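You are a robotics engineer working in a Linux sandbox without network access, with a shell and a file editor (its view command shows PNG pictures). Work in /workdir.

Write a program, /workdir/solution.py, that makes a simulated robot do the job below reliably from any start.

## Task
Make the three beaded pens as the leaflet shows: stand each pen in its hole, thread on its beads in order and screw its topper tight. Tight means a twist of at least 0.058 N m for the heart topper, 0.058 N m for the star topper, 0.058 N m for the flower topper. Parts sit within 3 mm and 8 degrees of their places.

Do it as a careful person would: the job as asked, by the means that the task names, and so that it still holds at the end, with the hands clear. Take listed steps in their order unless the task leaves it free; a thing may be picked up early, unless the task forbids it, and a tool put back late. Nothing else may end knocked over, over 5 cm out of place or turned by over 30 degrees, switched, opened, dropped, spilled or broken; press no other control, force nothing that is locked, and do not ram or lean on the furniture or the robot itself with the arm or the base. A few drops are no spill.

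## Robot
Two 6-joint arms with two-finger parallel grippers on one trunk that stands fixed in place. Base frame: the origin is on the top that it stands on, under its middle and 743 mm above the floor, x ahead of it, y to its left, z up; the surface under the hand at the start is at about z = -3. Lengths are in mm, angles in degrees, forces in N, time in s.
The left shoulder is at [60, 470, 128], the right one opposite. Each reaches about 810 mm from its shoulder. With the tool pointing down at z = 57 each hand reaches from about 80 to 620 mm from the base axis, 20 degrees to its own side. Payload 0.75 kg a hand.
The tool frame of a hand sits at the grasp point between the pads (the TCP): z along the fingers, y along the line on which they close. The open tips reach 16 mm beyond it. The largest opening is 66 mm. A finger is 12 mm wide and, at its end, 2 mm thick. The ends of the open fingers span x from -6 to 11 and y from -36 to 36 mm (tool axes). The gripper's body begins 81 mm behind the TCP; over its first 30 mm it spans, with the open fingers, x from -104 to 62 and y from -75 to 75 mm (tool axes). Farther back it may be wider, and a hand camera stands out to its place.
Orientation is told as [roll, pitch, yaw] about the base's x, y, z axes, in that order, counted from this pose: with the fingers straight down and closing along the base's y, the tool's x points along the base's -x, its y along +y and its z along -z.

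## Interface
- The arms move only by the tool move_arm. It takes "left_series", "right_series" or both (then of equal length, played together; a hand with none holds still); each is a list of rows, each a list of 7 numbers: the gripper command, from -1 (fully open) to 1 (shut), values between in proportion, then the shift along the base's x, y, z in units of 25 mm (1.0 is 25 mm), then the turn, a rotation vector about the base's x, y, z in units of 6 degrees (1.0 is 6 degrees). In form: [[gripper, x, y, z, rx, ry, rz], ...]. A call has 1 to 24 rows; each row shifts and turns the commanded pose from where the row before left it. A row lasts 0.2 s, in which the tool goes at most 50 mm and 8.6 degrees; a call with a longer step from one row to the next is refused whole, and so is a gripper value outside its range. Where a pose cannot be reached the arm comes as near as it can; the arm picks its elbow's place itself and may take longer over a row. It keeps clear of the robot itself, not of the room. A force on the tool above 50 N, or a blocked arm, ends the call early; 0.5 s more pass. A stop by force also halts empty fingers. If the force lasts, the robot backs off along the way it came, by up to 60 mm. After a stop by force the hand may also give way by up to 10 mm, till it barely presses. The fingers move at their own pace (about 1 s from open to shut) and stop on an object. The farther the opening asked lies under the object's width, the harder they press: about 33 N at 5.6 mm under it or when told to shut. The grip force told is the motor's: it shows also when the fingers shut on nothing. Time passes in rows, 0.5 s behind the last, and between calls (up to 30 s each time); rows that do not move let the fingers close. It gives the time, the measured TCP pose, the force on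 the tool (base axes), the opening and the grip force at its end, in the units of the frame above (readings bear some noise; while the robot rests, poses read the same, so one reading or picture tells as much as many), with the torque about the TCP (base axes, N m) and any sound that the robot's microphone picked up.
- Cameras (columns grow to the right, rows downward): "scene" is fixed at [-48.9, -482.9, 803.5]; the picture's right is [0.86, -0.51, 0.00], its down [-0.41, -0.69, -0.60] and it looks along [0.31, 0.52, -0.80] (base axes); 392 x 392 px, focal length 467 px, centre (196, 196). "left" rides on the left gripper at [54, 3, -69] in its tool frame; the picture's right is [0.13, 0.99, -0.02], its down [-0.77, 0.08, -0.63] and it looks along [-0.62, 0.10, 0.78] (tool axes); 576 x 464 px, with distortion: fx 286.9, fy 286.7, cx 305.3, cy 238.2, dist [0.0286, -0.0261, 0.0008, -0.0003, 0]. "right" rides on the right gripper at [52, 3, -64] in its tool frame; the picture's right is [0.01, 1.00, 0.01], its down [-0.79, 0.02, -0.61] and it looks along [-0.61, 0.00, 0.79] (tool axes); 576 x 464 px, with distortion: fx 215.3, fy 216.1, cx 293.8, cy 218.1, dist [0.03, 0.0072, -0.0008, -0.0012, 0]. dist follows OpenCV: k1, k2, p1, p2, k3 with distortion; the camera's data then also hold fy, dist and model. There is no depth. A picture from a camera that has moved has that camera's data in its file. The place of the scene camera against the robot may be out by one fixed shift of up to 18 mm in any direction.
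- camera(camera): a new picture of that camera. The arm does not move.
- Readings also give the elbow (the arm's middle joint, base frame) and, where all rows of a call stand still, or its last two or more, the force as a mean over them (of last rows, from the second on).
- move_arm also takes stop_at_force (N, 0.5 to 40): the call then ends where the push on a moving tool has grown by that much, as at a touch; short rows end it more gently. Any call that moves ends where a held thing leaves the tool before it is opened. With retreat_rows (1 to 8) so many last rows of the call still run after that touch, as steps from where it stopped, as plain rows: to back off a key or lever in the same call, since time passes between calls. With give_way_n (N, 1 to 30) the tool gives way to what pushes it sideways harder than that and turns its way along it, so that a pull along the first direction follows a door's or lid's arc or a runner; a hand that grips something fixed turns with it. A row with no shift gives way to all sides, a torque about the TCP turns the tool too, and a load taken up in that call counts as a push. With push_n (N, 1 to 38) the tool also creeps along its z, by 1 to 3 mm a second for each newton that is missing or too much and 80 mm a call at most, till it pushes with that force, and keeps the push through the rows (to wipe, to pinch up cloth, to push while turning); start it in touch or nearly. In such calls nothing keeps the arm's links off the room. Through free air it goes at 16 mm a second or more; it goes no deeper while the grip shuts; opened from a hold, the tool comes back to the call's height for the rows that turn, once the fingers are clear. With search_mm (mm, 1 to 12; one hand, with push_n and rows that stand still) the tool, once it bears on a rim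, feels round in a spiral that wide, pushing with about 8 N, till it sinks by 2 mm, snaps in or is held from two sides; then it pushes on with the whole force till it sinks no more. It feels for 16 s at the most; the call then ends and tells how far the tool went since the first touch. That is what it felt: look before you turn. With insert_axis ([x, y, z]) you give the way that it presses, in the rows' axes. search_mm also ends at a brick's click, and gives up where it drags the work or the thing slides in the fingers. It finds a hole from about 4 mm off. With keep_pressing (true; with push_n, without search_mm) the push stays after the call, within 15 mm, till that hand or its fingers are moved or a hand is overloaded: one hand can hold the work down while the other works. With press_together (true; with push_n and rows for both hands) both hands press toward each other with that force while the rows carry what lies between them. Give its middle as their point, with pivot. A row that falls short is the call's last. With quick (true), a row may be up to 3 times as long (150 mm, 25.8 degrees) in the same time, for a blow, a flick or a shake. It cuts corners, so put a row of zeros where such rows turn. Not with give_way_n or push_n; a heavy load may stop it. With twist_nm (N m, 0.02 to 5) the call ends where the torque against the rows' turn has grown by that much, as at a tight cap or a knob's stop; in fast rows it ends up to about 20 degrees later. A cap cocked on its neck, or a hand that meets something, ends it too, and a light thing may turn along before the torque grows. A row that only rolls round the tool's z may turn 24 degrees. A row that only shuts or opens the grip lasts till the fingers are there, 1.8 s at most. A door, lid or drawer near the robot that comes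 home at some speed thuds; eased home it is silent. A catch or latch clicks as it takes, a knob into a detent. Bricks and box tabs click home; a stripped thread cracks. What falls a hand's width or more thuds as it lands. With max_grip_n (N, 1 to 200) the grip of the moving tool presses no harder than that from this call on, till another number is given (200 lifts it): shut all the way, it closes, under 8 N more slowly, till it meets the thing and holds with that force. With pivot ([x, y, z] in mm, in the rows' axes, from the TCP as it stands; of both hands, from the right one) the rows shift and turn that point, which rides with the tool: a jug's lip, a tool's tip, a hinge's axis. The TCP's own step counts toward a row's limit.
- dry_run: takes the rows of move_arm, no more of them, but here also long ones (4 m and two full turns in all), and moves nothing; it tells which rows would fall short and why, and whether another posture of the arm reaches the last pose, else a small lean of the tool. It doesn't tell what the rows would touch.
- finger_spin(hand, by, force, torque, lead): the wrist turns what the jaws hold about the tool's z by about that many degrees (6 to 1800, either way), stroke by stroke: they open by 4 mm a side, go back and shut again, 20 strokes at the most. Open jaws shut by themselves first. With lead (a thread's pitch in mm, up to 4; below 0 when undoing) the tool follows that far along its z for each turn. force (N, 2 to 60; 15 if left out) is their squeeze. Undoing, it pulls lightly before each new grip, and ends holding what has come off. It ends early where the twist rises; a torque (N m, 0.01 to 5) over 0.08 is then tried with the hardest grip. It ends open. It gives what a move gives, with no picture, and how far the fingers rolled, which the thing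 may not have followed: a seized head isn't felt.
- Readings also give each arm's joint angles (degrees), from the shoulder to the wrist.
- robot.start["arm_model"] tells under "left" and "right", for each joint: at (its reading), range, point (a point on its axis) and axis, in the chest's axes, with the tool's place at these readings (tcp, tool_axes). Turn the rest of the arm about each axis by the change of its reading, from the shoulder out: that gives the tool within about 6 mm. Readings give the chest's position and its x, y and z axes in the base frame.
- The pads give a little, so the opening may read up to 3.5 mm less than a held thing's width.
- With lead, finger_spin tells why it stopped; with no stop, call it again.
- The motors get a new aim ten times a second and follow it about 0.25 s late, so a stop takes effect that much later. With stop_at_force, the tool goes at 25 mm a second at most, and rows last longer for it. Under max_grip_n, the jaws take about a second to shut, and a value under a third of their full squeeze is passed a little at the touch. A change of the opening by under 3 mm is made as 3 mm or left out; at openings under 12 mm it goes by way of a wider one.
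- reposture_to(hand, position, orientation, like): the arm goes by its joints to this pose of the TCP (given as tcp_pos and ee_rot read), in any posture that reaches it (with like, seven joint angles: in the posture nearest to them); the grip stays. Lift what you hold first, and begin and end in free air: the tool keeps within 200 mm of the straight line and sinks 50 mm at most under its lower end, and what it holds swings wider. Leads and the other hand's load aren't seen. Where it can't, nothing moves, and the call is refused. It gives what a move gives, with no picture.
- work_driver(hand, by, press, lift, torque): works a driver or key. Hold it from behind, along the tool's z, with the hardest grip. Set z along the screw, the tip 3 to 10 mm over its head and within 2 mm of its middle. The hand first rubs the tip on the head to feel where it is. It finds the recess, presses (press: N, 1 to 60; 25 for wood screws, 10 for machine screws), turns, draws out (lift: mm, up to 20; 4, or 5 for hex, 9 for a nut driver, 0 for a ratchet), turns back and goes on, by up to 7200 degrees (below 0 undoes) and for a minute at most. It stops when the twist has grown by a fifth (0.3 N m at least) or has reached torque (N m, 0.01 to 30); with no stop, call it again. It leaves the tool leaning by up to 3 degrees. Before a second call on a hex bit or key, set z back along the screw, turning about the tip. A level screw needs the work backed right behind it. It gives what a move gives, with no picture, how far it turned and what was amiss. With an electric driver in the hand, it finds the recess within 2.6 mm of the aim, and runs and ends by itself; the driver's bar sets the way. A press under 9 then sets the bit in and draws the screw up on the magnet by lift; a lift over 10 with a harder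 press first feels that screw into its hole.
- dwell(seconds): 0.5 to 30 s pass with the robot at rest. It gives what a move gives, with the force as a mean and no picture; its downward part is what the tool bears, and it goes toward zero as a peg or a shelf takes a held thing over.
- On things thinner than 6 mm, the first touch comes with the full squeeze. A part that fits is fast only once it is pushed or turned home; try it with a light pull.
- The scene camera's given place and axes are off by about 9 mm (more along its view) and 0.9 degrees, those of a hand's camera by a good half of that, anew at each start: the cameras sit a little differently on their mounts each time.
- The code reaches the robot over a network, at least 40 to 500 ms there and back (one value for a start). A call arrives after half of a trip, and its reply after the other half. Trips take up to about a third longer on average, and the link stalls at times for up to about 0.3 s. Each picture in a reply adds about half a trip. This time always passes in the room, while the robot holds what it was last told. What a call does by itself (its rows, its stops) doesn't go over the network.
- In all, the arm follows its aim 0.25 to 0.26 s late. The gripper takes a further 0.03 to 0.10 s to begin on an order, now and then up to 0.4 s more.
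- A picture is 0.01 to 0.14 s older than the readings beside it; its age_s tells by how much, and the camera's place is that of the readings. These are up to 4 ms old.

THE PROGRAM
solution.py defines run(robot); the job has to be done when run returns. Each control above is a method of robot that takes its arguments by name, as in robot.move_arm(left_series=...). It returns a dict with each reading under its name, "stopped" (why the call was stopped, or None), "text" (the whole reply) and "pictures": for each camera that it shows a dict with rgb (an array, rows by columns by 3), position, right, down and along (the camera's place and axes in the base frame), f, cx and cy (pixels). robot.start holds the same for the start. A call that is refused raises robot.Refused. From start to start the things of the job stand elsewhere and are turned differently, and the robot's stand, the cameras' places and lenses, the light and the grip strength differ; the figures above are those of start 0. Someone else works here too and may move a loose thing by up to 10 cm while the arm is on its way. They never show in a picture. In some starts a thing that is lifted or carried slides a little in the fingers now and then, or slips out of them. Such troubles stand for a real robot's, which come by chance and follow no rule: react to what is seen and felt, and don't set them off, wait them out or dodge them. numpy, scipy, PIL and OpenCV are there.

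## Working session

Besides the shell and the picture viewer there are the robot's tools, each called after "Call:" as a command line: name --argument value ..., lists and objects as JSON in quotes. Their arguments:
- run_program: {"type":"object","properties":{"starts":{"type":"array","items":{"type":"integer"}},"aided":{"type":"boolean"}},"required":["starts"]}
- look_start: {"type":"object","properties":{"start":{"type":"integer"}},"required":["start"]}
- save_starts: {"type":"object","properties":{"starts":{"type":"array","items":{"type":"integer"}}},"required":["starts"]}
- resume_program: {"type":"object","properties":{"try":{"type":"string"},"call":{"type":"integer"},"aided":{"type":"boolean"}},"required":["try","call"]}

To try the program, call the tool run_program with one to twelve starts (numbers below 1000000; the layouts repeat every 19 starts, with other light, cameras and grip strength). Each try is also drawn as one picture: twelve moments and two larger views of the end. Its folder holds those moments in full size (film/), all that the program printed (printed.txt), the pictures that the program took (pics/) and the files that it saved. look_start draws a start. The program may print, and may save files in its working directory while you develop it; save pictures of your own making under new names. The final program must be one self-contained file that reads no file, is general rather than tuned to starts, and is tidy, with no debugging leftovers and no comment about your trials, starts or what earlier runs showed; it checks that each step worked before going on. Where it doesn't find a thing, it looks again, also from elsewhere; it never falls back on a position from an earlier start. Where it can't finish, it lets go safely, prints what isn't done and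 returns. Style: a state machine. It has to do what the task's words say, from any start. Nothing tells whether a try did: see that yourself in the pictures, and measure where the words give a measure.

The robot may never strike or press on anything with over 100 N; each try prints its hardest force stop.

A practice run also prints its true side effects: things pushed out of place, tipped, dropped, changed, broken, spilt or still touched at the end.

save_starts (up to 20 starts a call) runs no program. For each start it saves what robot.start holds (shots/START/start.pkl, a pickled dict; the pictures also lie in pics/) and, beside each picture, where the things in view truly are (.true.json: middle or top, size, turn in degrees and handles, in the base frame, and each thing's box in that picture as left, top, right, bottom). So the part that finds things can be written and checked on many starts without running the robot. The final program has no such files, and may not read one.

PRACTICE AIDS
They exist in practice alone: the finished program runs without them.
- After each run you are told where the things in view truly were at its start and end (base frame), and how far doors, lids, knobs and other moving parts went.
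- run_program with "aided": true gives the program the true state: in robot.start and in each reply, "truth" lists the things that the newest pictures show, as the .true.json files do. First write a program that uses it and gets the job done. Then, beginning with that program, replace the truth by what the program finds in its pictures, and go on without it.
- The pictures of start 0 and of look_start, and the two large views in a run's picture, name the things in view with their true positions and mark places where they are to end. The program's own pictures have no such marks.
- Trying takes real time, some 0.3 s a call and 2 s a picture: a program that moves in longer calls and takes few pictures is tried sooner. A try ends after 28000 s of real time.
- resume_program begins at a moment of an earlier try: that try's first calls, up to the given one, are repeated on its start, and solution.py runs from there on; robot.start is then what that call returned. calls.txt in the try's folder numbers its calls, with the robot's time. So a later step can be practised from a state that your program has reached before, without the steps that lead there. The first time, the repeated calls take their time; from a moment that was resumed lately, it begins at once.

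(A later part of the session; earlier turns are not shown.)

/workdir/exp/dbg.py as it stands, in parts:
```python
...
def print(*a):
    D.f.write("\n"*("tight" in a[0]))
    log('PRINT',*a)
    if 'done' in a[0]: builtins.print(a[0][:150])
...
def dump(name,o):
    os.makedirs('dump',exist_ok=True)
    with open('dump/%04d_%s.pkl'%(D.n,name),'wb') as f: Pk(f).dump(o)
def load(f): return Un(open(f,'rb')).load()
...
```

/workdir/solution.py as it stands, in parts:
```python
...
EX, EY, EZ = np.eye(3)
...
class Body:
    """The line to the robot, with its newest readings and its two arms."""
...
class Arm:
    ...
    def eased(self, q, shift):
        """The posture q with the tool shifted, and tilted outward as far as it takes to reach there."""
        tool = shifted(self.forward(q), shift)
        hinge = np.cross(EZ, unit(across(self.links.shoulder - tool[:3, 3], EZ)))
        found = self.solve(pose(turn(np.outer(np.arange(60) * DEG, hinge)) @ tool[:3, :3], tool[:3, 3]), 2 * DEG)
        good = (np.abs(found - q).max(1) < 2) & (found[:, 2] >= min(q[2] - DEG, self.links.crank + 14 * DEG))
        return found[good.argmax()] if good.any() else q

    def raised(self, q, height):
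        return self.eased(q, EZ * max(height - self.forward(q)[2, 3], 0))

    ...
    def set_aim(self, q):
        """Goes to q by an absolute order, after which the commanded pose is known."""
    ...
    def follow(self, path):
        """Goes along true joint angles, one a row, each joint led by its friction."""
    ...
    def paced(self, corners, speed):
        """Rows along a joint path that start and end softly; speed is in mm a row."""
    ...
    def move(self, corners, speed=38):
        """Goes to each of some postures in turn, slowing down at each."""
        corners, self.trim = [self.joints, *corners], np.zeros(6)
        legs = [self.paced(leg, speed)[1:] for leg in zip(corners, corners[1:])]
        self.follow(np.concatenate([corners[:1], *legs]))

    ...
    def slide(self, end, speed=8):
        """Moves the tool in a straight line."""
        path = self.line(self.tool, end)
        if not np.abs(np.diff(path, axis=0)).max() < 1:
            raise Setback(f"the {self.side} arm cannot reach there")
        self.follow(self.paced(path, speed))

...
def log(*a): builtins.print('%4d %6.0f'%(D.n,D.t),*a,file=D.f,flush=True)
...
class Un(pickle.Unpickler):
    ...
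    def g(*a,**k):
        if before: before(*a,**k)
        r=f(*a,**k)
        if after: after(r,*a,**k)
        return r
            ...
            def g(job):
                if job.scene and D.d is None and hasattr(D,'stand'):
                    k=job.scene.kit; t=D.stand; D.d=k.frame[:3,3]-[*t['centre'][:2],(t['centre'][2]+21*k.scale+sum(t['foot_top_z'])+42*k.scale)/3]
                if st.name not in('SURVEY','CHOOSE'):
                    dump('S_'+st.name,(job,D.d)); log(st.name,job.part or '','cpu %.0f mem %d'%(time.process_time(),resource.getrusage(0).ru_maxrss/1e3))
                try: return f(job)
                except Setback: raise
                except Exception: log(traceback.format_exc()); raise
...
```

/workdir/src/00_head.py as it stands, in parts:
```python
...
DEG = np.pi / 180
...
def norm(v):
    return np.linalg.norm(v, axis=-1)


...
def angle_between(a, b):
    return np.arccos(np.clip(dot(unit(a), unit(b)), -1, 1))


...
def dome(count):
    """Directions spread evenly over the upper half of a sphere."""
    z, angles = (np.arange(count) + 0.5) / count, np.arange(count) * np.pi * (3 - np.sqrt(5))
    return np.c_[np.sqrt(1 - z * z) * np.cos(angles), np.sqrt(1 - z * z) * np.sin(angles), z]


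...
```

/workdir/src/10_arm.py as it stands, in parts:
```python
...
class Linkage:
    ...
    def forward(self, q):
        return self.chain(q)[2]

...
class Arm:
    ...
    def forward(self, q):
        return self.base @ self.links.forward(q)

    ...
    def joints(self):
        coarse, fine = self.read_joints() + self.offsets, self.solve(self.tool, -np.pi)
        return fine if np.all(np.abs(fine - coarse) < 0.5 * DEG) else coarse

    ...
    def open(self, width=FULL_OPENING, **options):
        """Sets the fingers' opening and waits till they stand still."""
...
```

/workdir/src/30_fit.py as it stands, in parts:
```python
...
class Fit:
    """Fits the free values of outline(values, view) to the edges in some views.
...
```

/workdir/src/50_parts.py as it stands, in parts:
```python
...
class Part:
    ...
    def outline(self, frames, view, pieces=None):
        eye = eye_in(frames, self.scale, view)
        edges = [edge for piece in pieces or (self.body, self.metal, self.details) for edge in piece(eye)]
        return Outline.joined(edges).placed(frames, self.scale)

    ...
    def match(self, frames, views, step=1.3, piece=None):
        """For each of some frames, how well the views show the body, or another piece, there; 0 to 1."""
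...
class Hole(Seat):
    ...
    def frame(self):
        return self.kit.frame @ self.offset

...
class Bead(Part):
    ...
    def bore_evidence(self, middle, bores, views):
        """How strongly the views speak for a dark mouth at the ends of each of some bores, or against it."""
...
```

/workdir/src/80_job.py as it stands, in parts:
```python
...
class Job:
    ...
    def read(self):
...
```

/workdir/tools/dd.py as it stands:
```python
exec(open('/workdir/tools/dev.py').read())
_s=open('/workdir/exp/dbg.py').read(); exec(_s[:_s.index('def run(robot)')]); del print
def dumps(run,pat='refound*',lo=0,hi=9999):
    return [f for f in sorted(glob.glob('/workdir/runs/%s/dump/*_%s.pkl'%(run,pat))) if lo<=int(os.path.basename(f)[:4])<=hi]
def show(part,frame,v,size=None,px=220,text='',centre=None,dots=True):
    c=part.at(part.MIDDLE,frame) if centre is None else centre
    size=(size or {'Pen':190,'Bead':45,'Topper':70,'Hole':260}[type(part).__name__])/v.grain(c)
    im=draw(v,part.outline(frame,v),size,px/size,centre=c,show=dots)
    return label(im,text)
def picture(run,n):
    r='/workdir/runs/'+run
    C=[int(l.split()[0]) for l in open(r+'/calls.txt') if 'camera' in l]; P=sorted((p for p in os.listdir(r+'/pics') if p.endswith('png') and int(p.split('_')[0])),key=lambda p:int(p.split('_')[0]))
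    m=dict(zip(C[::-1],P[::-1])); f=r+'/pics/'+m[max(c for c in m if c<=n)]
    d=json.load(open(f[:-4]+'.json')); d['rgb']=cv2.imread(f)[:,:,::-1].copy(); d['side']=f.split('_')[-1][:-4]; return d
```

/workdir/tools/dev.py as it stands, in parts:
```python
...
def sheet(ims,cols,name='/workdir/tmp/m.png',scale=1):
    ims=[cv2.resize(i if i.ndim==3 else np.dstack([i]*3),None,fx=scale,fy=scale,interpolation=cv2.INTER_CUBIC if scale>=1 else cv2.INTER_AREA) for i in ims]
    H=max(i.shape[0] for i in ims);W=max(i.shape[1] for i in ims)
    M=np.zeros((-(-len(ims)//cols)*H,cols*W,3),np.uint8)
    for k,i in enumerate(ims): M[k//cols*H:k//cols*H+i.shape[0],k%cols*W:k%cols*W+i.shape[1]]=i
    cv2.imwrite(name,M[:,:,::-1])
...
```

```bash
cd /workdir && cat > tmp/t2.py <<'E'
exec(open('/workdir/tools/dd.py').read())
R=[]
for k in range(6,12):
    run='024_start%d'%k
    job,_=load(dumps(run,'S_LOCATE')[0]); arms={a.side:a for a in job.arms}
    prev={}
    for l in open('/workdir/runs/%s/joints.txt'%run):
        n,side,rows,tight,q0,q1,trim,head,qa=json.loads(l)
        R.append((k,n,side,rows,tight,*[np.radians(x) for x in (q0,q1,trim)],np.array(head),np.radians(qa),arms[side].links,arms[side].offsets))
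L=[]
for k,n,side,rows,tight,q0,q1,trim,head,qa,links,off in R:
    a,b,c=(links.forward(q)[:3,3] for q in (q0,q1,qa))
    if 30<b[2]-a[2]<45 and norm((b-a)[:2])<2: L.append((k,n,*(c-b)))
L=np.array(L); print(len(L),np.percentile(L[:,4],[0,1,5,25,50,75,95,99,100]))
print(L[np.argsort(L[:,4])[:6]])
pickle.dump([r[:10]+(r[10].__dict__,r[11]) for r in R],open('/workdir/tmp/J.pkl','wb'))
print(len(R))
for r in R:
    if r[0]==11 and (290<=r[1]<=299 or 577<=r[1]<=586 or 846<=r[1]<=855):
        k,n,side,rows,tight,q0,q1,trim,head,qa,links,off=r
        print(n,side[0],rows,'q',np.degrees(q1).round(0),'step',np.degrees(q1-q0)[:5],'trim',np.degrees(trim)[1:3],'h',head[1:3],'err',np.degrees(qa-q1)[:5],(links.forward(qa)-links.forward(q1))[:3,3].round(1))
E
python3 tmp/t2.py
```

```text
104 [-32.9 -15.7  -1.9  -0.4   0.2   0.8   1.9   3.8   7.1]
[[ 11.  648.   -2.2   5.4 -32.9]
 [  9.  314.    0.5  -3.6 -16.2]
 [  6.  685.    0.2   0.7  -2.3]
 [  6.  484.   -0.5   0.2  -2. ]
 [  6.  701.   -0.5   1.   -1.9]
 [  6.  278.    0.1   0.5  -1.9]]
3459
292 r 26 q [ 53.  50.  46. -18.  72.  59.] step [ -4.4  21.  -22.1  -0.4   6.3] trim [0. 0.] h [1. 1.] err [-0.  -0.2  0.4  0.  -0.4] [ 0.1 -0.2  0.3]
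294 r 13 q [ 53.  52.  50. -19.  67.  61.] step [ 0.   2.2  3.2 -0.7 -4.9] trim [0. 0.] h [1. 1.] err [-0.1 -0.4  0.9  0.1 -0.6] [-0.3 -1.4 -1. ]
295 r 6 q [ 53.  52.  49. -19.  67.  60.] step [ 0.1 -0.1 -1.4  0.   1.5] trim [ 0.3 -0.6] h [ 0.2 -1. ] err [ 0.   0.2 -0.4 -0.1  0.2] [0.8 0.6 0.8]
296 r 7 q [ 53.  52.  50. -19.  67.  61.] step [-0.   0.3  1.  -0.1 -1.1] trim [ 0.3 -0.6] h [1. 1.] err [-0.   0.3 -0.4  0.   0.5] [-0.1 -0.5 -1. ]
297 r 6 q [ 53.  52.  49. -19.  67.  60.] step [ 0.  -0.7 -0.2  0.1  0.4] trim [ 0.1 -0.4] h [-1.  -0.9] err [-0.   0.6 -2.   0.1  1. ] [2.5 2.9 4.6]
298 r 9 q [ 53.  52.  50. -19.  67.  61.] step [ 0.  -0.2  2.5 -0.2 -1.9] trim [ 0.1 -0.4] h [-1.  1.] err [ 0.  -0.2 -0.3  0.1  0.2] [0.  1.1 3.8]
299 r 9 q [ 53.  50.  45. -18.  72.  58.] step [ 0.  -1.8 -3.8  0.7  5.4] trim [ 0.1 -0.4] h [-1. -1.] err [ 0.1  0.5 -1.1 -0.1  0.5] [0.6 1.7 0.8]
578 r 38 q [ 25. -27. 106.   0. 101.  25.] step [-29.6 -38.7  -2.5  -5.2  30.8] trim [0. 0.] h [-1. -1.] err [ 0.   0.1 -0.4  0.1  0.3] [0.2 0.4 1.7]
581 l 31 q [ 80.  51.  50. -10.  45.  17.] step [ 29.2  41.8 -47.1 -43.9  12.5] trim [0. 0.] h [1. 1.] err [ 0.1 -0.2  0.7 -0.5 -0.3] [ 0.1  1.3 -1.8]
583 l 13 q [ 80.  54.  52. -11.  40.  18.] step [-0.   2.9  1.5 -0.5 -4.4] trim [0. 0.] h [1. 1.] err [-0.1 -0.2  0.5 -0.3 -0. ] [ 1.1  1.7 -0.6]
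584 l 5 q [ 80.  53.  52. -11.  41.  18.] step [ 0.1 -0.3 -0.8  0.5  0.9] trim [ 0.1 -0.3] h [-1. -1.] err [-0.   0.4 -1.   0.2  0.4] [ 0.5 -2.3  1.6]
585 l 7 q [ 80.  54.  52. -11.  40.  18.] step [ 0.   0.1  1.4 -0.4 -1.3] trim [ 0.1 -0.3] h [0.6 1. ] err [-0.   0.  -0.9  0.3  0.2] [ 0.3 -3.   5.6]
586 l 9 q [ 80.  52.  48. -10.  46.  16.] step [ 0.  -2.4 -2.7  1.   5.1] trim [ 0.1 -0.3] h [-1. -1.] err [ 0.   0.   0.1  0.1 -0.4] [-0.4 -0.8 -0. ]
847 r 17 q [ 35.  26.  65.  48.  86. -88.] step [-20.4  27.5 -38.7  40.9  56. ] trim [0. 0.] h [ 1. -1.] err [ 0.  -0.1  0.1 -0.1 -0.2] [ 0.2  0.1 -0.2]
850 r 17 q [ 56.  43.  26.   1. 106. -16.] step [ 21.1  17.5 -38.7 -46.4  19.9] trim [0. 0.] h [ 1. -1.] err [ 0.  -0.6  1.   0.1 -0.8] [-0.2  0.5  0.7]
852 r 11 q [ 56.  46.  27.   1. 106. -15.] step [-0.1  3.4 -0.3 -0.1  1.3] trim [0. 0.] h [ 1. -1.] err [ 0.1  0.4 -1.3 -0.1  0.5] [-0.2  1.4  3. ]
853 r 5 q [ 56.  45.  27.   1. 106. -15.] step [-0.1 -1.3  1.7  0.1 -1. ] trim [-0.3  0.9] h [-1.  1.] err [-0.   0.5 -0.3 -0.   0.5] [-0.3 -0.8 -3. ]
854 r 5 q [ 56.  46.  27.   1. 106. -15.] step [ 0.   0.4 -0.1  0.  -0.1] trim [-0.3  0.9] h [1.  0.2] err [-0.  -0.6  3.  -0.1 -1.5] [-0.4 -1.5 -9.8]
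855 r 8 q [ 56.  45.  26.   1. 107. -14.] step [ 0.  -0.9 -4.4  0.   2.3] trim [-0.3  0.9] h [-1. -1.] err [-0.1 -0.7 -0.1  0.   0.1] [-0.4 -1.2  7.1]
```

```bash
cd /workdir && sed -n '/^ 63[0-9]/,/^ 67[0-9]/p' runs/024_start11/log.txt | cut -c1-200; grep -E "^ *(64[4-9]|650) " runs/024_start11/calls.txt | cut -c1-200; cat > tmp/t3.py <<'E'
exec(open('/workdir/tools/dev.py').read())
R=pickle.load(open('/workdir/tmp/J.pkl','rb'))
rows=[]
for k,n,side,nr,tight,q0,q1,trim,head,qa,ld,off in R:
    if np.abs(qa-q1).max()>5*DEG: continue
    rows.append((*np.degrees(q1[1:3]),*head[1:3],*np.degrees(qa-q1-trim)[[1,2,4]],*np.degrees(q1-q0)[1:3],nr,tight))
A=np.array(rows)
for lo,hi in((20,35),(35,50),(50,65),(65,80),(80,100),(100,120),(120,170)):
    for hs in((1,1),(1,-1),(-1,1),(-1,-1)):
        m=(A[:,1]>lo)&(A[:,1]<=hi)&(A[:,2]==hs[0])&(A[:,3]==hs[1])&(np.abs(A[:,7])>1.5)&(np.abs(A[:,8])>1.5)
        if m.sum()>2: print(lo,hi,hs,m.sum(),'mean',A[m,4:7].mean(0),'sd',A[m,4:7].std(0),'corr %.2f'%np.corrcoef(A[m,4],A[m,5])[0,1])
E
python3 tmp/t3.py
```

```text
 633   1220     refound flower topper 0.92 [277.  -63.8  13.2] tilt 90 | err [0.2 0.9 0.3] tilt 90
 633   1220 TAKE flower topper cpu 61 mem 312
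 633   1220   grasp left cost 4.5 z [ 0.7 -0.1 -0.7] y [-0.1 -1.   0. ] open 40 [277.  -63.8  13.2] tilt 90 | err [0.2 0.9 0.3] tilt 90
 638   1236   above [276.6 -63.5  13.2] tilt 90 | err [-0.3  1.1  0.3] tilt 90
 645   1249   settled [ 0.1  0.2 -1.3]
 648   1258   held 25.7 exp 23.7
 648   1258 FIT flower topper cpu 62 mem 312
 653   1272     refound flower topper 0.80 [353.5 -85.9 187.5] tilt 3 | err [-0.4 -0.2 -0.5] tilt 3
 653   1272     refound teal pen 0.92 [361.8 -83.2  82.5] tilt 3 | err [-0.1 -0.5 -0.5] tilt 2
 653   1272   gauge depth -16.8 aside 13.4 slant 3.6 right [353.5 -86.  187.4] tilt 3 | err [-0.4 -0.3 -0.5] tilt 3
 659   1284   settled [-0.2  0.4 -0.2]
 661   1284     refound flower topper 0.78 [366.2 -84.  172.8] tilt 3 | err [ 0.3 -0.3 -0.2] tilt 3
 661   1284     refound teal pen 0.94 [361.9 -83.   82.5] tilt 3 | err [ 0.1 -0.3 -0.4] tilt 2
 661   1284   gauge depth -2.7 aside 0.8 slant 0.3 right [366.1 -83.9 172.8] tilt 3 | err [ 0.2 -0.2 -0.2] tilt 3
 664   1287     refound flower topper 0.76 [364.9 -85.1 166.3] tilt 3 | err [ 0.  -0.4 -0.6] tilt 2
 664   1287     refound teal pen 0.93 [361.8 -83.5  82.6] tilt 3 | err [-0.1 -0.9 -0.4] tilt 2
 664   1287   gauge depth 3.9 aside 0.9 slant 0.4 right [364.8 -85.  166.4] tilt 3 | err [-0.1 -0.3 -0.6] tilt 2
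 667   1293 CHECK flower topper cpu 64 mem 312
 672   1299     refound stand 0.81 
644 1247.3 s move_arm
645 1248.9 s move_arm
646 1254.8 s move_arm
647 1255.9 s move_arm
648 1258.1 s move_arm
649 1263.4 s move_arm
650 1268.5 s move_arm
20 35 (1, 1) 3 mean [0.03 0.43 0.03] sd [0.21 0.5  0.2 ] corr -1.00
20 35 (1, -1) 4 mean [ 0.24 -0.2  -0.01] sd [0.54 0.81 0.55] corr -0.84
35 50 (1, 1) 6 mean [-0.09  0.46 -0.25] sd [0.19 0.25 0.23] corr -0.85
35 50 (1, -1) 12 mean [-0.03  0.02 -0.14] sd [0.21 0.41 0.28] corr -0.93
35 50 (-1, 1) 4 mean [ 0.02  0.11 -0.01] sd [0.01 0.13 0.16] corr -0.92
35 50 (-1, -1) 4 mean [ 0.04 -0.02 -0.05] sd [0.24 0.41 0.29] corr -0.94
50 65 (1, 1) 35 mean [ 0.04  0.16 -0.07] sd [0.17 0.29 0.25] corr -0.59
50 65 (1, -1) 91 mean [ 0.06 -0.15  0.01] sd [0.17 0.28 0.22] corr -0.86
50 65 (-1, 1) 32 mean [ 0.04  0.08 -0.03] sd [0.16 0.27 0.22] corr -0.66
50 65 (-1, -1) 23 mean [ 0.11 -0.08 -0.01] sd [0.18 0.23 0.17] corr -0.75
65 80 (1, 1) 47 mean [ 0.07  0.05 -0.01] sd [0.13 0.24 0.2 ] corr -0.52
65 80 (1, -1) 100 mean [ 0.04 -0.08  0.01] sd [0.14 0.23 0.22] corr -0.79
65 80 (-1, 1) 41 mean [0.07 0.02 0.07] sd [0.15 0.2  0.21] corr -0.62
65 80 (-1, -1) 25 mean [ 0.13 -0.04 -0.03] sd [0.61 0.28 0.24] corr -0.18
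80 100 (1, 1) 69 mean [0.02 0.02 0.01] sd [0.12 0.22 0.21] corr -0.43
80 100 (1, -1) 123 mean [ 0.05 -0.11  0.03] sd [0.12 0.18 0.19] corr -0.73
80 100 (-1, 1) 77 mean [ 0.12 -0.05  0.13] sd [0.13 0.2  0.23] corr -0.69
80 100 (-1, -1) 38 mean [ 0.06 -0.11 -0.03] sd [0.11 0.17 0.18] corr -0.29
100 120 (1, 1) 110 mean [0.05 0.02 0.05] sd [0.14 0.17 0.22] corr -0.33
100 120 (1, -1) 74 mean [ 0.07 -0.13 -0.01] sd [0.11 0.16 0.16] corr -0.46
100 120 (-1, 1) 191 mean [ 0.03 -0.01  0.03] sd [0.13 0.15 0.18] corr -0.65
100 120 (-1, -1) 69 mean [ 0.01 -0.1  -0.07] sd [0.26 0.15 0.16] corr -0.01
120 170 (1, 1) 55 mean [ 0.   -0.08  0.12] sd [0.43 0.17 0.22] corr 0.37
120 170 (1, -1) 17 mean [ 0.04 -0.1  -0.02] sd [0.09 0.13 0.12] corr -0.57
120 170 (-1, 1) 94 mean [ 0.02 -0.07  0.08] sd [0.15 0.12 0.17] corr -0.51
120 170 (-1, -1) 16 mean [ 0.06 -0.1  -0.06] sd [0.12 0.15 0.28] corr -0.54
```

```bash
cd /workdir && cat > tmp/t4.py <<'E'
exec(open('/workdir/tools/dev.py').read())
R=pickle.load(open('/workdir/tmp/J.pkl','rb'))
G=[]
for k in (7,10,11):
    S=[int(l.split()[0]) for l in open('/workdir/runs/024_start%d/log.txt'%k) if 'settled' in l and l.split()[2]=='settled']
    for r in R:
        if r[0]==k and r[1] in S: G.append((r[2],r[6]))
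G.sort(key=lambda g:g[1][2]); print(len(G),np.degrees([g[1][2] for g in G]).round())
G=G[:8]+G[8::3]
pickle.dump(G,open('/workdir/tmp/goals.pkl','wb'));print(len(G))
E
python3 tmp/t4.py; cat > exp/settle_test.py <<'E'

import pickle
def run(robot):
    body=Body(robot); out=[]
    for a in body.arms: a.set_aim(a.rest)
    G=pickle.load(open('/workdir/tmp/goals.pkl','rb'))
    for a in body.arms:
        for side,q in G:
            if side!=a.side: continue
            q=a.raised(q,100); goal=a.forward(q); rec=[]
            a.move([a.raised(a.joints,170),a.raised(q,170),a.eased(q,14*EZ)])
            a.slide(goal,4); rec.append((a.joints,a.joints,a.trim))
            for up,gain in ((.8,0),(.8,0),(.8,.7),(1.4,None),(1.4,0),(1.4,.7)):
                a.trim=np.zeros(6) if gain is None else a.trim+gain*(q-a.joints)
                a.follow(a.paced([a.joints,q+np.radians([0.15,-up,-up,0.2,2*up,0])],6)); mid=a.joints
                a.follow(a.paced([a.joints,q],3)); rec.append((mid,a.joints,a.trim))
            out.append((side,q,rec,[a.forward(r[1])[:3,3]-goal[:3,3] for r in rec]))
            pickle.dump(out,open('out.pkl','wb'))
        a.move([a.raised(a.joints,250),a.rest])
E
cat src/*.py exp/settle_test.py > solution.py
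```

```text
137 [ 27.  28.  34.  47.  47.  50.  52.  55.  58.  58.  59.  59.  59.  59.  59.  60.  60.  60.  61.  62.  62.  62.  62.  62.  63.  63.  63.  63.  63.  63.  64.  64.  64.  64.  64.  64.  64.  65.  65.
  65.  65.  65.  65.  65.  65.  65.  65.  65.  65.  66.  66.  66.  66.  66.  67.  67.  67.  67.  67.  67.  68.  68.  68.  68.  68.  69.  69.  69.  69.  70.  70.  70.  70.  71.  71.  72.  72.  72.
  73.  73.  73.  73.  77.  77.  77.  78.  78.  78.  79.  79.  81.  82.  82.  82.  83.  83.  83.  84.  85.  86.  91.  91.  91.  94.  95.  96.  97.  97.  98.  99.  99. 100. 101. 102. 103. 105. 105.
 107. 108. 108. 108. 112. 114. 118. 119. 119. 120. 123. 127. 127. 135. 136. 137. 139. 140. 142. 142.]
51
```

Call:
run_program --starts '[0]' --aided true

```text
start 0: the program ran to its end; ended at 1619 s after 748 calls; force stops 0; side effects: none; picture: runs/025_start0/film.png
truly, at the start (base frame, mm): pink pen middle [311.0, 182.0, 25.0], turned -92.0 degrees; white bead middle [230.0, -261.0, 20.0], turned -2.0 degrees; red bead middle [354.0, -315.0, 20.0], turned 25.0 degrees; pink bead middle [169.0, -64.0, 7.0], turned -93.0 degrees; purple pen middle [309.0, 126.0, 25.0], turned -92.0 degrees; blue bead middle [153.0, -289.0, 7.0], turned -149.0 degrees; white bead middle [441.0, 24.0, 20.0], turned 5.0 degrees; purple bead middle [198.0, -118.0, 7.0], turned 102.0 degrees; teal pen middle [313.0, 238.0, 25.0], turned -92.0 degrees; yellow bead middle [401.0, -120.0, 20.0], turned 160.0 degrees; teal bead middle [275.0, -204.0, 20.0], turned -23.0 degrees; white bead middle [272.0, -64.0, 20.0], turned -142.0 degrees; heart topper middle [165.0, -197.0, 4.0], turned 141.0 degrees; star topper middle [161.0, 51.0, 4.0], turned -112.0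 degrees; flower topper middle [144.0, -48.0, 4.0], turned 99.0 degrees; pen stand middle [331.0, -37.0, 32.0], turned -92.0 degrees
truly, at the end (base frame, mm): pink pen middle [311.0, 182.0, 25.0], turned -92.0 degrees; white bead middle [230.0, -261.0, 20.0], turned -2.0 degrees; red bead middle [354.0, -315.0, 20.0], turned 25.0 degrees; pink bead middle [169.0, -64.0, 7.0], turned -93.0 degrees; purple pen middle [309.0, 126.0, 25.0], turned -92.0 degrees; blue bead middle [153.0, -289.0, 7.0], turned -149.0 degrees; white bead middle [441.0, 24.0, 20.0], turned 5.0 degrees; purple bead middle [198.0, -118.0, 7.0], turned 102.0 degrees; teal pen middle [313.0, 238.0, 25.0], turned -92.0 degrees; yellow bead middle [401.0, -120.0, 20.0], turned 160.0 degrees; teal bead middle [275.0, -204.0, 20.0], turned -23.0 degrees; white bead middle [272.0, -64.0, 20.0], turned -142.0 degrees; heart topper middle [165.0, -197.0, 4.0], turned 141.0 degrees; star topper middle [161.0, 51.0, 4.0], turned -112.0 degrees; flower topper middle [144.0, -48.0, 4.0], turned 99.0 degrees; teal t-shirt middle [429.0, 469.0, 33.0], its own corners (two of the hem, then the upper outer ends) [[349.0, 477.0, -1.0], [425.0, 492.0, -1.0], [442.0, 371.0, -2.0], [371.0, 545.0, 0.0]], the middle of its top edge [519.0, 413.0, -1.0], 17% lying open
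```

```bash
cd /workdir && cat > tmp/t5.py <<'E'
exec(open('/workdir/tools/dev.py').read())
O=pickle.load(open('/workdir/runs/025_start0/out.pkl','rb'))
E=np.array([o[3] for o in O]); Q=np.degrees([o[1] for o in O])
print(np.percentile(norm(E),[25,50,75,90,100],axis=0))
print(np.percentile(norm(E[...,:2]),[25,50,75,90,100],axis=0))
J=np.degrees([[r[1]-o[1]-r[2] for r in o[2]] for o in O])
for o,j,e in list(zip(O,J,E))[:40:2]: print(o[0][0],np.degrees(o[1][1:3]).round(),'w',j[:,0],'s',j[:,1],'e',j[:,2],'p',j[:,4])
print(J.mean(0)); print(J.std(0)); print((J[:,2]-J[:,1]).std(0)/1.41,(J[:,5]-J[:,4]).std(0)/1.41,(J[:,3]-J[:,2]).std(0)/1.41,(J[:,6]-J[:,5]).std(0)/1.41)
E
python3 tmp/t5.py
```

```text
[[0.75 0.7  0.64 0.74 0.62 0.71 0.92]
 [1.22 1.06 1.03 1.21 0.9  1.17 1.11]
 [1.61 1.57 1.57 1.94 1.33 1.41 1.59]
 [1.94 2.33 2.86 2.25 1.78 2.02 2.14]
 [2.83 3.37 6.   4.08 4.59 3.82 3.69]]
[[0.44 0.41 0.43 0.49 0.37 0.36 0.61]
 [0.68 0.7  0.71 0.76 0.64 0.66 0.84]
 [1.05 0.98 0.92 0.97 0.96 0.9  1.02]
 [1.47 1.29 1.24 1.33 1.17 1.1  1.39]
 [1.8  1.67 1.88 2.25 2.06 1.3  2.49]]
l [34. 47.] w [ 0.07 -0.15  0.01 -0.04 -0.11 -0.13  0.06] s [ 0.33 -0.14  0.47 -0.11  0.04 -0.32 -0.15] e [-0.37  0.26 -0.69  0.42 -0.02  0.78  0.44] p [ 0.23 -0.19  0.7  -0.24  0.05 -0.57 -0.39]
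l [31. 55.] w [-0.11  0.07 -0.17 -0.1  -0.02 -0.08  0.05] s [0.34 0.13 0.09 0.08 0.05 0.15 0.13] e [-0.55 -0.15  0.27 -0.04 -0.29  0.42 -0.15] p [ 0.43  0.08 -0.18  0.32  0.33 -0.17  0.1 ]
l [45. 59.] w [-0.01 -0.05 -0.03 -0.07 -0.03 -0.03  0.01] s [-0.02  0.11  0.08  0.3   0.08  0.17 -0.17] e [0.31 0.19 0.03 0.04 0.17 0.02 0.21] p [-0.22 -0.11  0.04 -0.06  0.09  0.05 -0.07]
l [25. 68.] w [-0.09 -0.05 -0.08 -0.13 -0.16 -0.04  0.04] s [-0.1   0.19  0.01  0.02  0.02  0.11  0.21] e [ 0.29 -0.18  0.05  0.2  -0.02 -0.1  -0.29] p [-0.29  0.29 -0.14 -0.09  0.21  0.19  0.42]
l [37. 69.] w [ 0.01  0.03  0.09 -0.12  0.02  0.01  0.  ] s [ 0.1  -0.08  0.02  0.1  -0.01 -0.03 -0.19] e [-0.11 -0.04 -0.19 -0.06 -0.08  0.04  0.35] p [-0.01 -0.08  0.16 -0.03  0.13 -0.14 -0.37]
l [35. 66.] w [ 0.12 -0.12  0.05  0.08 -0.03 -0.11 -0.04] s [-0.13  0.12  0.12 -0.12 -0.09  0.2   0.  ] e [ 0.16 -0.18 -0.21  0.21  0.04 -0.09  0.47] p [-0.1   0.4   0.42 -0.14 -0.01  0.23 -0.11]
l [12. 85.] w [ 0.01 -0.11 -0.19  0.19 -0.16  0.05  0.  ] s [-0.17  0.05 -0.17  0.15  0.05 -0.14 -0.09] e [ 0.13 -0.05  0.23 -0.04 -0.04  0.16  0.11] p [-0.05 -0.01 -0.28  0.07  0.18 -0.1   0.01]
l [22. 92.] w [-0.05  0.01 -0.02 -0.04 -0.05  0.06  0.01] s [ 0.   -0.07  0.26 -0.04 -0.06  0.15  0.08] e [-0.04  0.1  -0.24  0.19  0.05 -0.16  0.19] p [-0.16 -0.23  0.12 -0.17  0.14 -0.13 -0.02]
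l [ -1. 108.] w [-0.13  0.06 -0.03  0.1  -0.08  0.02 -0.16] s [-0.14 -0.14  0.11  0.05  0.05  0.01  0.13] e [ 0.34  0.16  0.25 -0.06  0.15  0.06 -0.  ] p [-0.3  -0.15  0.03 -0.04 -0.24 -0.08 -0.08]
r [46. 27.] w [ 0.12  0.07 -0.06 -0.1  -0.08  0.09  0.07] s [ 0.26  0.47 -0.24 -0.28  0.03  0.31  0.52] e [-0.24 -0.25  1.09  0.92  0.09  0.16 -0.3 ] p [-0.08  0.34 -0.66 -0.35  0.06 -0.03  0.46]
r [42. 34.] w [-0.03  0.06 -0.02  0.01 -0.11 -0.1   0.12] s [-0.02  0.24 -0.57  0.12  0.27  0.04  0.01] e [ 0.29  0.2  -0.03 -0.18  0.23  0.08  0.8 ] p [-0.25  0.12  0.11  0.17  0.08  0.27 -0.46]
r [50. 39.] w [-0.09  0.01  0.04  0.11  0.02  0.04  0.02] s [ 0.21  0.14 -0.48 -0.02 -0.14 -0.12 -0.04] e [-0.27 -0.03  1.38  0.01  0.12  0.19  0.06] p [ 0.39  0.07 -0.96  0.12  0.14  0.12  0.05]
r [41. 52.] w [ 0.1   0.11  0.    0.06  0.02 -0.01 -0.01] s [-0.22 -0.15 -0.08  0.34 -0.1   0.29 -0.02] e [ 0.64  0.56  0.37 -0.22  0.43 -0.65  0.02] p [-0.43 -0.32 -0.23  0.21 -0.19  0.65  0.02]
r [27. 63.] w [-0.09 -0.03  0.01 -0.04 -0.09 -0.08 -0.16] s [-0.02  0.09  0.17  0.08 -0.09  0.15  0.13] e [ 0.22  0.01 -0.21  0.04  0.11 -0.3  -0.3 ] p [-0.12  0.06  0.    0.03 -0.03  0.43  0.23]
r [40. 56.] w [ 0.02  0.08  0.03 -0.14 -0.02 -0.11 -0.02] s [-0.15  0.04  0.05  0.12  0.16 -0.32 -0.25] e [ 0.14  0.09  0.07 -0.21  0.11  0.37  0.47] p [-0.31 -0.   -0.03  0.2  -0.09 -0.2  -0.53]
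r [33. 65.] w [ 0.11 -0.03 -0.01  0.14  0.1  -0.03 -0.02] s [-0.23  0.22 -0.09  0.03  0.05  0.26 -0.06] e [ 0.47 -0.33  0.24  0.32 -0.   -0.25 -0.  ] p [-0.49  0.39 -0.17 -0.02  0.24  0.06  0.09]
r [46. 65.] w [ 0.03  0.    0.    0.1  -0.05  0.02  0.13] s [-0.1   0.41  0.03  0.02  0.05 -0.05 -0.09] e [ 0.06 -0.36  0.02 -0.13 -0.02  0.22  0.09] p [-0.16  0.25 -0.09  0.21 -0.08 -0.17  0.01]
r [27. 66.] w [ 0.03 -0.15 -0.07  0.09 -0.04 -0.06  0.  ] s [-0.08  0.18 -0.02 -0.23  0.14  0.19  0.02] e [-0.05 -0.09  0.05  0.41 -0.33 -0.32 -0.16] p [-0.07  0.51  0.06 -0.22  0.48  0.33  0.38]
r [35. 67.] w [-0.06  0.08 -0.06  0.05 -0.01  0.05  0.09] s [ 0.1   0.13  0.06  0.09  0.13  0.2  -0.05] e [ 0.05  0.23 -0.14  0.07  0.08 -0.03  0.29] p [ 0.07 -0.03  0.04  0.2  -0.09  0.29 -0.06]
r [35. 64.] w [0.04 0.13 0.08 0.02 0.03 0.09 0.06] s [-0.11  0.11 -0.07 -0.21 -0.06 -0.25  0.31] e [ 0.21 -0.14  0.38  0.2   0.01  0.46 -0.41] p [-0.18  0.06 -0.04 -0.16  0.06 -0.4   0.49]
[[ 0.01  0.01  0.03  0.01 -0.03  0.01]
 [ 0.01  0.07  0.01  0.03  0.07 -0.03]
 [-0.02  0.03  0.06 -0.01  0.02 -0.03]
 [-0.02  0.02  0.08  0.   -0.02 -0.02]
 [-0.01  0.06  0.    0.03  0.09 -0.03]
 [-0.01  0.05  0.   -0.01  0.07 -0.01]
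 [-0.   -0.02  0.12  0.01 -0.02  0.01]]
[[0.09 0.14 0.25 0.13 0.22 0.15]
 [0.08 0.16 0.24 0.13 0.21 0.13]
 [0.08 0.19 0.36 0.16 0.27 0.18]
 [0.09 0.17 0.34 0.15 0.24 0.24]
 [0.09 0.15 0.25 0.17 0.24 0.21]
 [0.08 0.18 0.27 0.18 0.25 0.19]
 [0.09 0.17 0.28 0.17 0.25 0.23]]
[0.08 0.2  0.33 0.16 0.27 0.15] [0.07 0.16 0.27 0.16 0.22 0.2 ] [0.08 0.18 0.33 0.16 0.26 0.17] [0.07 0.16 0.28 0.17 0.22 0.18]
```

```bash
cd /workdir && cat > tmp/t1.py <<'E'
exec(open('/workdir/tools/dd.py').read())
ims=[]
for k,n in ((8,440),(8,363),(8,287),(6,268),(6,436),(9,267),(8,486),(7,341),(11,281)):
    f=dumps('024_start%d'%k,'refound_white*',n,n)[0]
    part,views,spread,guesses,(frame,score)=load(f)
    for v in views[:2]:
        fit=Fit([v],lambda x,v:part.outline(frame,v),[1e-6],(1.5,))
        ims.append(show(part,frame,v,text='%d %d sh %.2f m %.2f'%(k,n,fit.share,part.match(frame,[v])),dots=True,px=240))
sheet(ims,6)
E
python3 tmp/t1.py; grep -h -B3 "held" runs/024_start*/log.txt runs/022_start*/log.txt | grep held | awk '{printf "%.1f(%d) ", $4-$6,$6}'
```

```text
-1.6(12) -1.4(12) -1.4(12) -0.3(19) -0.5(19) -1.4(19) -0.1(19) -0.3(19) -0.1(19) -1.6(19) -0.3(19) -0.9(19) -0.5(19) -0.9(24) -1.1(28) -1.6(27) -1.5(11) -1.5(11) -1.4(11) -1.4(18) -0.3(18) -0.9(18) -0.5(18) -1.1(18) -0.5(18) -0.5(18) -0.9(18) -0.3(18) 2.0(23) -1.1(27) -1.4(26) -1.6(12) -1.4(12) -1.4(12) -0.9(19) -0.2(19) -1.6(19) -1.4(19) -0.4(19) -0.2(19) -0.2(19) -1.4(19) -0.9(19) -0.9(24) -1.1(28) -1.6(27) -1.3(12) -1.3(12) -1.3(12) -0.4(19) -0.1(19) -0.6(19) -0.4(19) -0.1(19) -0.4(19) -1.1(19) -1.3(19) -1.1(19) -1.3(12) -0.7(36) -1.2(28) -1.5(27) -1.6(13) -1.6(13) -1.5(13) -1.1(20) -0.2(20) -0.2(20) -1.5(20) -0.7(20) -1.3(20) -0.3(20) -0.5(20) -1.0(30) -1.4(29) -1.4(12) -1.4(12) -1.6(12) -0.2(19) -1.3(19) -1.3(19) -0.2(19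) -1.3(19) -1.5(12) -1.5(12) -1.5(12) -1.1(20) -0.4(20) -0.4(20) -0.4(20) -1.5(20) -0.4(20) -1.5(20) -0.8(20) -1.1(20) -1.3(28) -1.1(29) -0.6(25) -1.4(11) -1.4(11) -1.4(11) -0.3(18) -0.7(18) -0.3(18) -0.3(18) -0.3(18) -1.5(18) -0.7(18) -0.3(18) -0.3(18) -0.7(18) -1.1(22) -1.1(22) -0.8(34) -1.3(26) -1.5(25) -1.5(11) -1.5(11) -1.5(11) -1.1(18) -0.5(18) -0.3(18) -0.2(18) -0.3(18) -1.3(18) -0.3(18) -0.5(18) -0.2(18) -0.9(23) -1.1(27) -1.5(26) -1.3(12) -1.6(12) -1.6(12) -1.0(19) -1.3(19) -0.3(19) -1.3(19) -0.3(19) -0.7(19) -1.3(19) -1.2(29) -1.5(11) -1.5(11) -1.6(11) -0.7(18) 0.7(18) -0.4(18) -1.4(18) -0.6(18) -1.4(18) -1.4(18) -0.4(18) -1.2(18) -1.4(18) -0.9(22) -1.3(22) -1.8(12) -1.8(12) -1.8(12) -0.2(19) -0.2(19) -0.2(19) -1.4(19) -0.2(19) -1.0(19) -0.2(19) -1.4(19) -0.2(19) -1.4(19) -0.2(19) -0.9(24) -1.3(29) -0.6(34) -1.4(28) 
```

View /workdir/tmp/m.png

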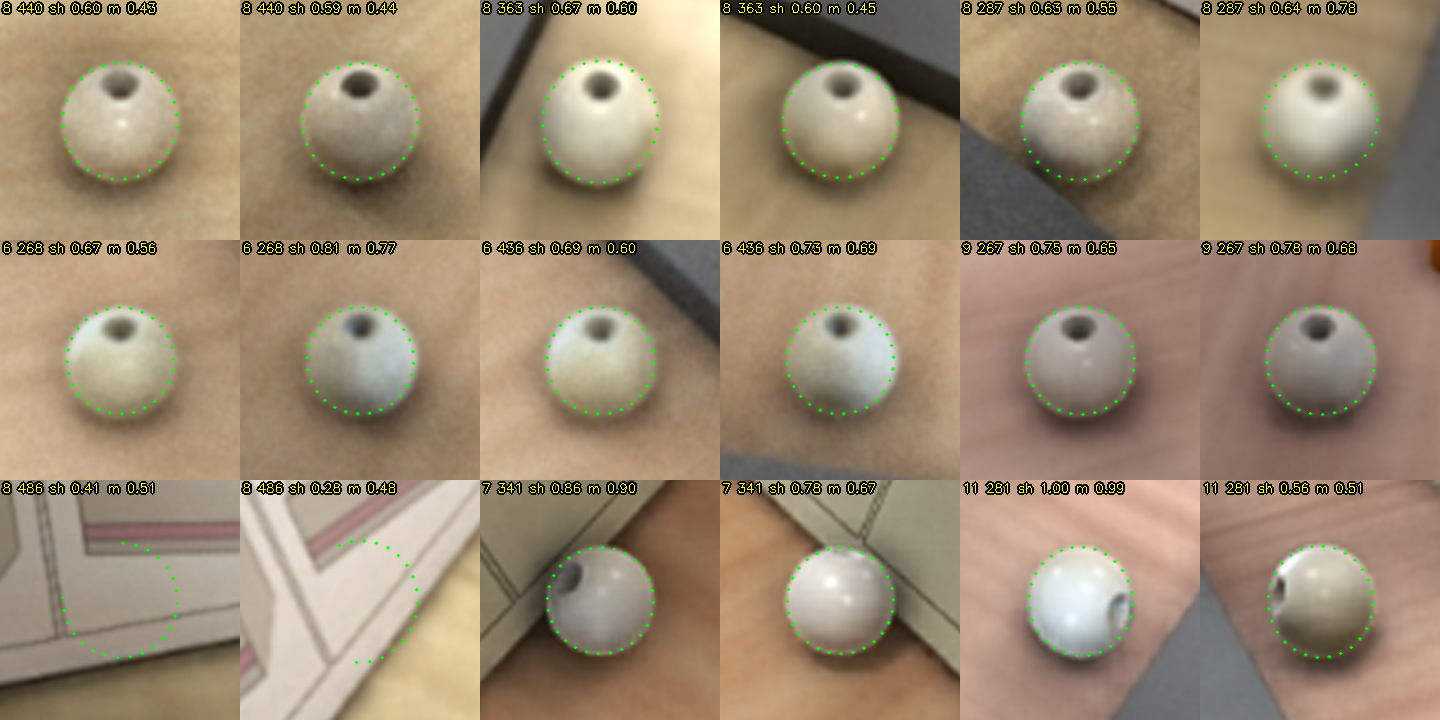

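```bash
cd /workdir && cat > tmp/t1.py <<'E'
exec(open('/workdir/tools/dd.py').read())
A=[]
for k in range(6,12):
    for f in dumps('024_start%d'%k,'refound_*bead'):
        part,views,spread,guesses,(frame,score)=load(f)
        if spread[0]>1 or views[0].rgb is None: continue
        bores=np.r_[[EZ],dome(1500)]@part.frame[:3,:3].T; ev=part.bore_evidence(frame[:3,3],bores,views); an=angle_between(bores,part.axis)/DEG
        near=an<25; A.append((k,int(os.path.basename(f)[:4]),ev[0],ev[near].max(),an[near][ev[near].argmax()],ev[~near].max(),an[~near][ev[~near].argmax()]))
np.set_printoptions(precision=2)
A=np.array(A); print(len(A)); print(np.percentile(A[:,2:],[0,5,25,50,75,95,100],axis=0)); print(A[np.argsort(A[:,3]-A[:,5])[:8]]); print(A[np.argsort(-A[:,4])[:8]])
E
python3 tmp/t1.py
```

```text
190
[[-0.24 -0.02  0.    0.31 48.32]
 [ 0.24  0.38  0.    0.34 51.36]
 [ 0.42  0.48  2.56  0.44 59.4 ]
 [ 0.57  0.68  3.91  0.48 63.15]
 [ 0.77  0.84  5.34  0.53 69.89]
 [ 0.95  1.01  9.71  0.57 78.25]
 [ 1.08  1.15 24.08  0.69 82.7 ]]
[[  9.   340.    -0.24  -0.02  24.08   0.46  66.15]
 [ 10.   523.     0.22   0.36   7.4    0.69  81.97]
 [  7.   435.     0.16   0.19   3.31   0.46  60.15]
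 [  7.   439.     0.19   0.2    4.44   0.47  62.55]
 [  7.   442.     0.24   0.24   0.     0.47  64.  ]
 [ 10.   749.     0.37   0.4    4.44   0.58  82.7 ]
 [  7.   205.     0.29   0.32   1.48   0.49  59.71]
 [ 10.   903.     0.45   0.45   0.     0.57  62.25]]
[[  9.   340.    -0.24  -0.02  24.08   0.46  66.15]
 [  9.   322.     0.25   0.82  13.18   0.44  62.33]
 [ 10.   531.    -0.     0.48  12.49   0.37  75.62]
 [  6.   213.     0.5    0.6   11.19   0.45  57.07]
 [ 11.   347.     0.57   1.01  10.79   0.48  75.34]
 [ 11.   344.     0.45   1.09  10.79   0.48  75.34]
 [ 11.   324.     0.47   0.99  10.79   0.38  74.  ]
 [ 11.   334.     0.52   1.14  10.79   0.42  75.34]]
```

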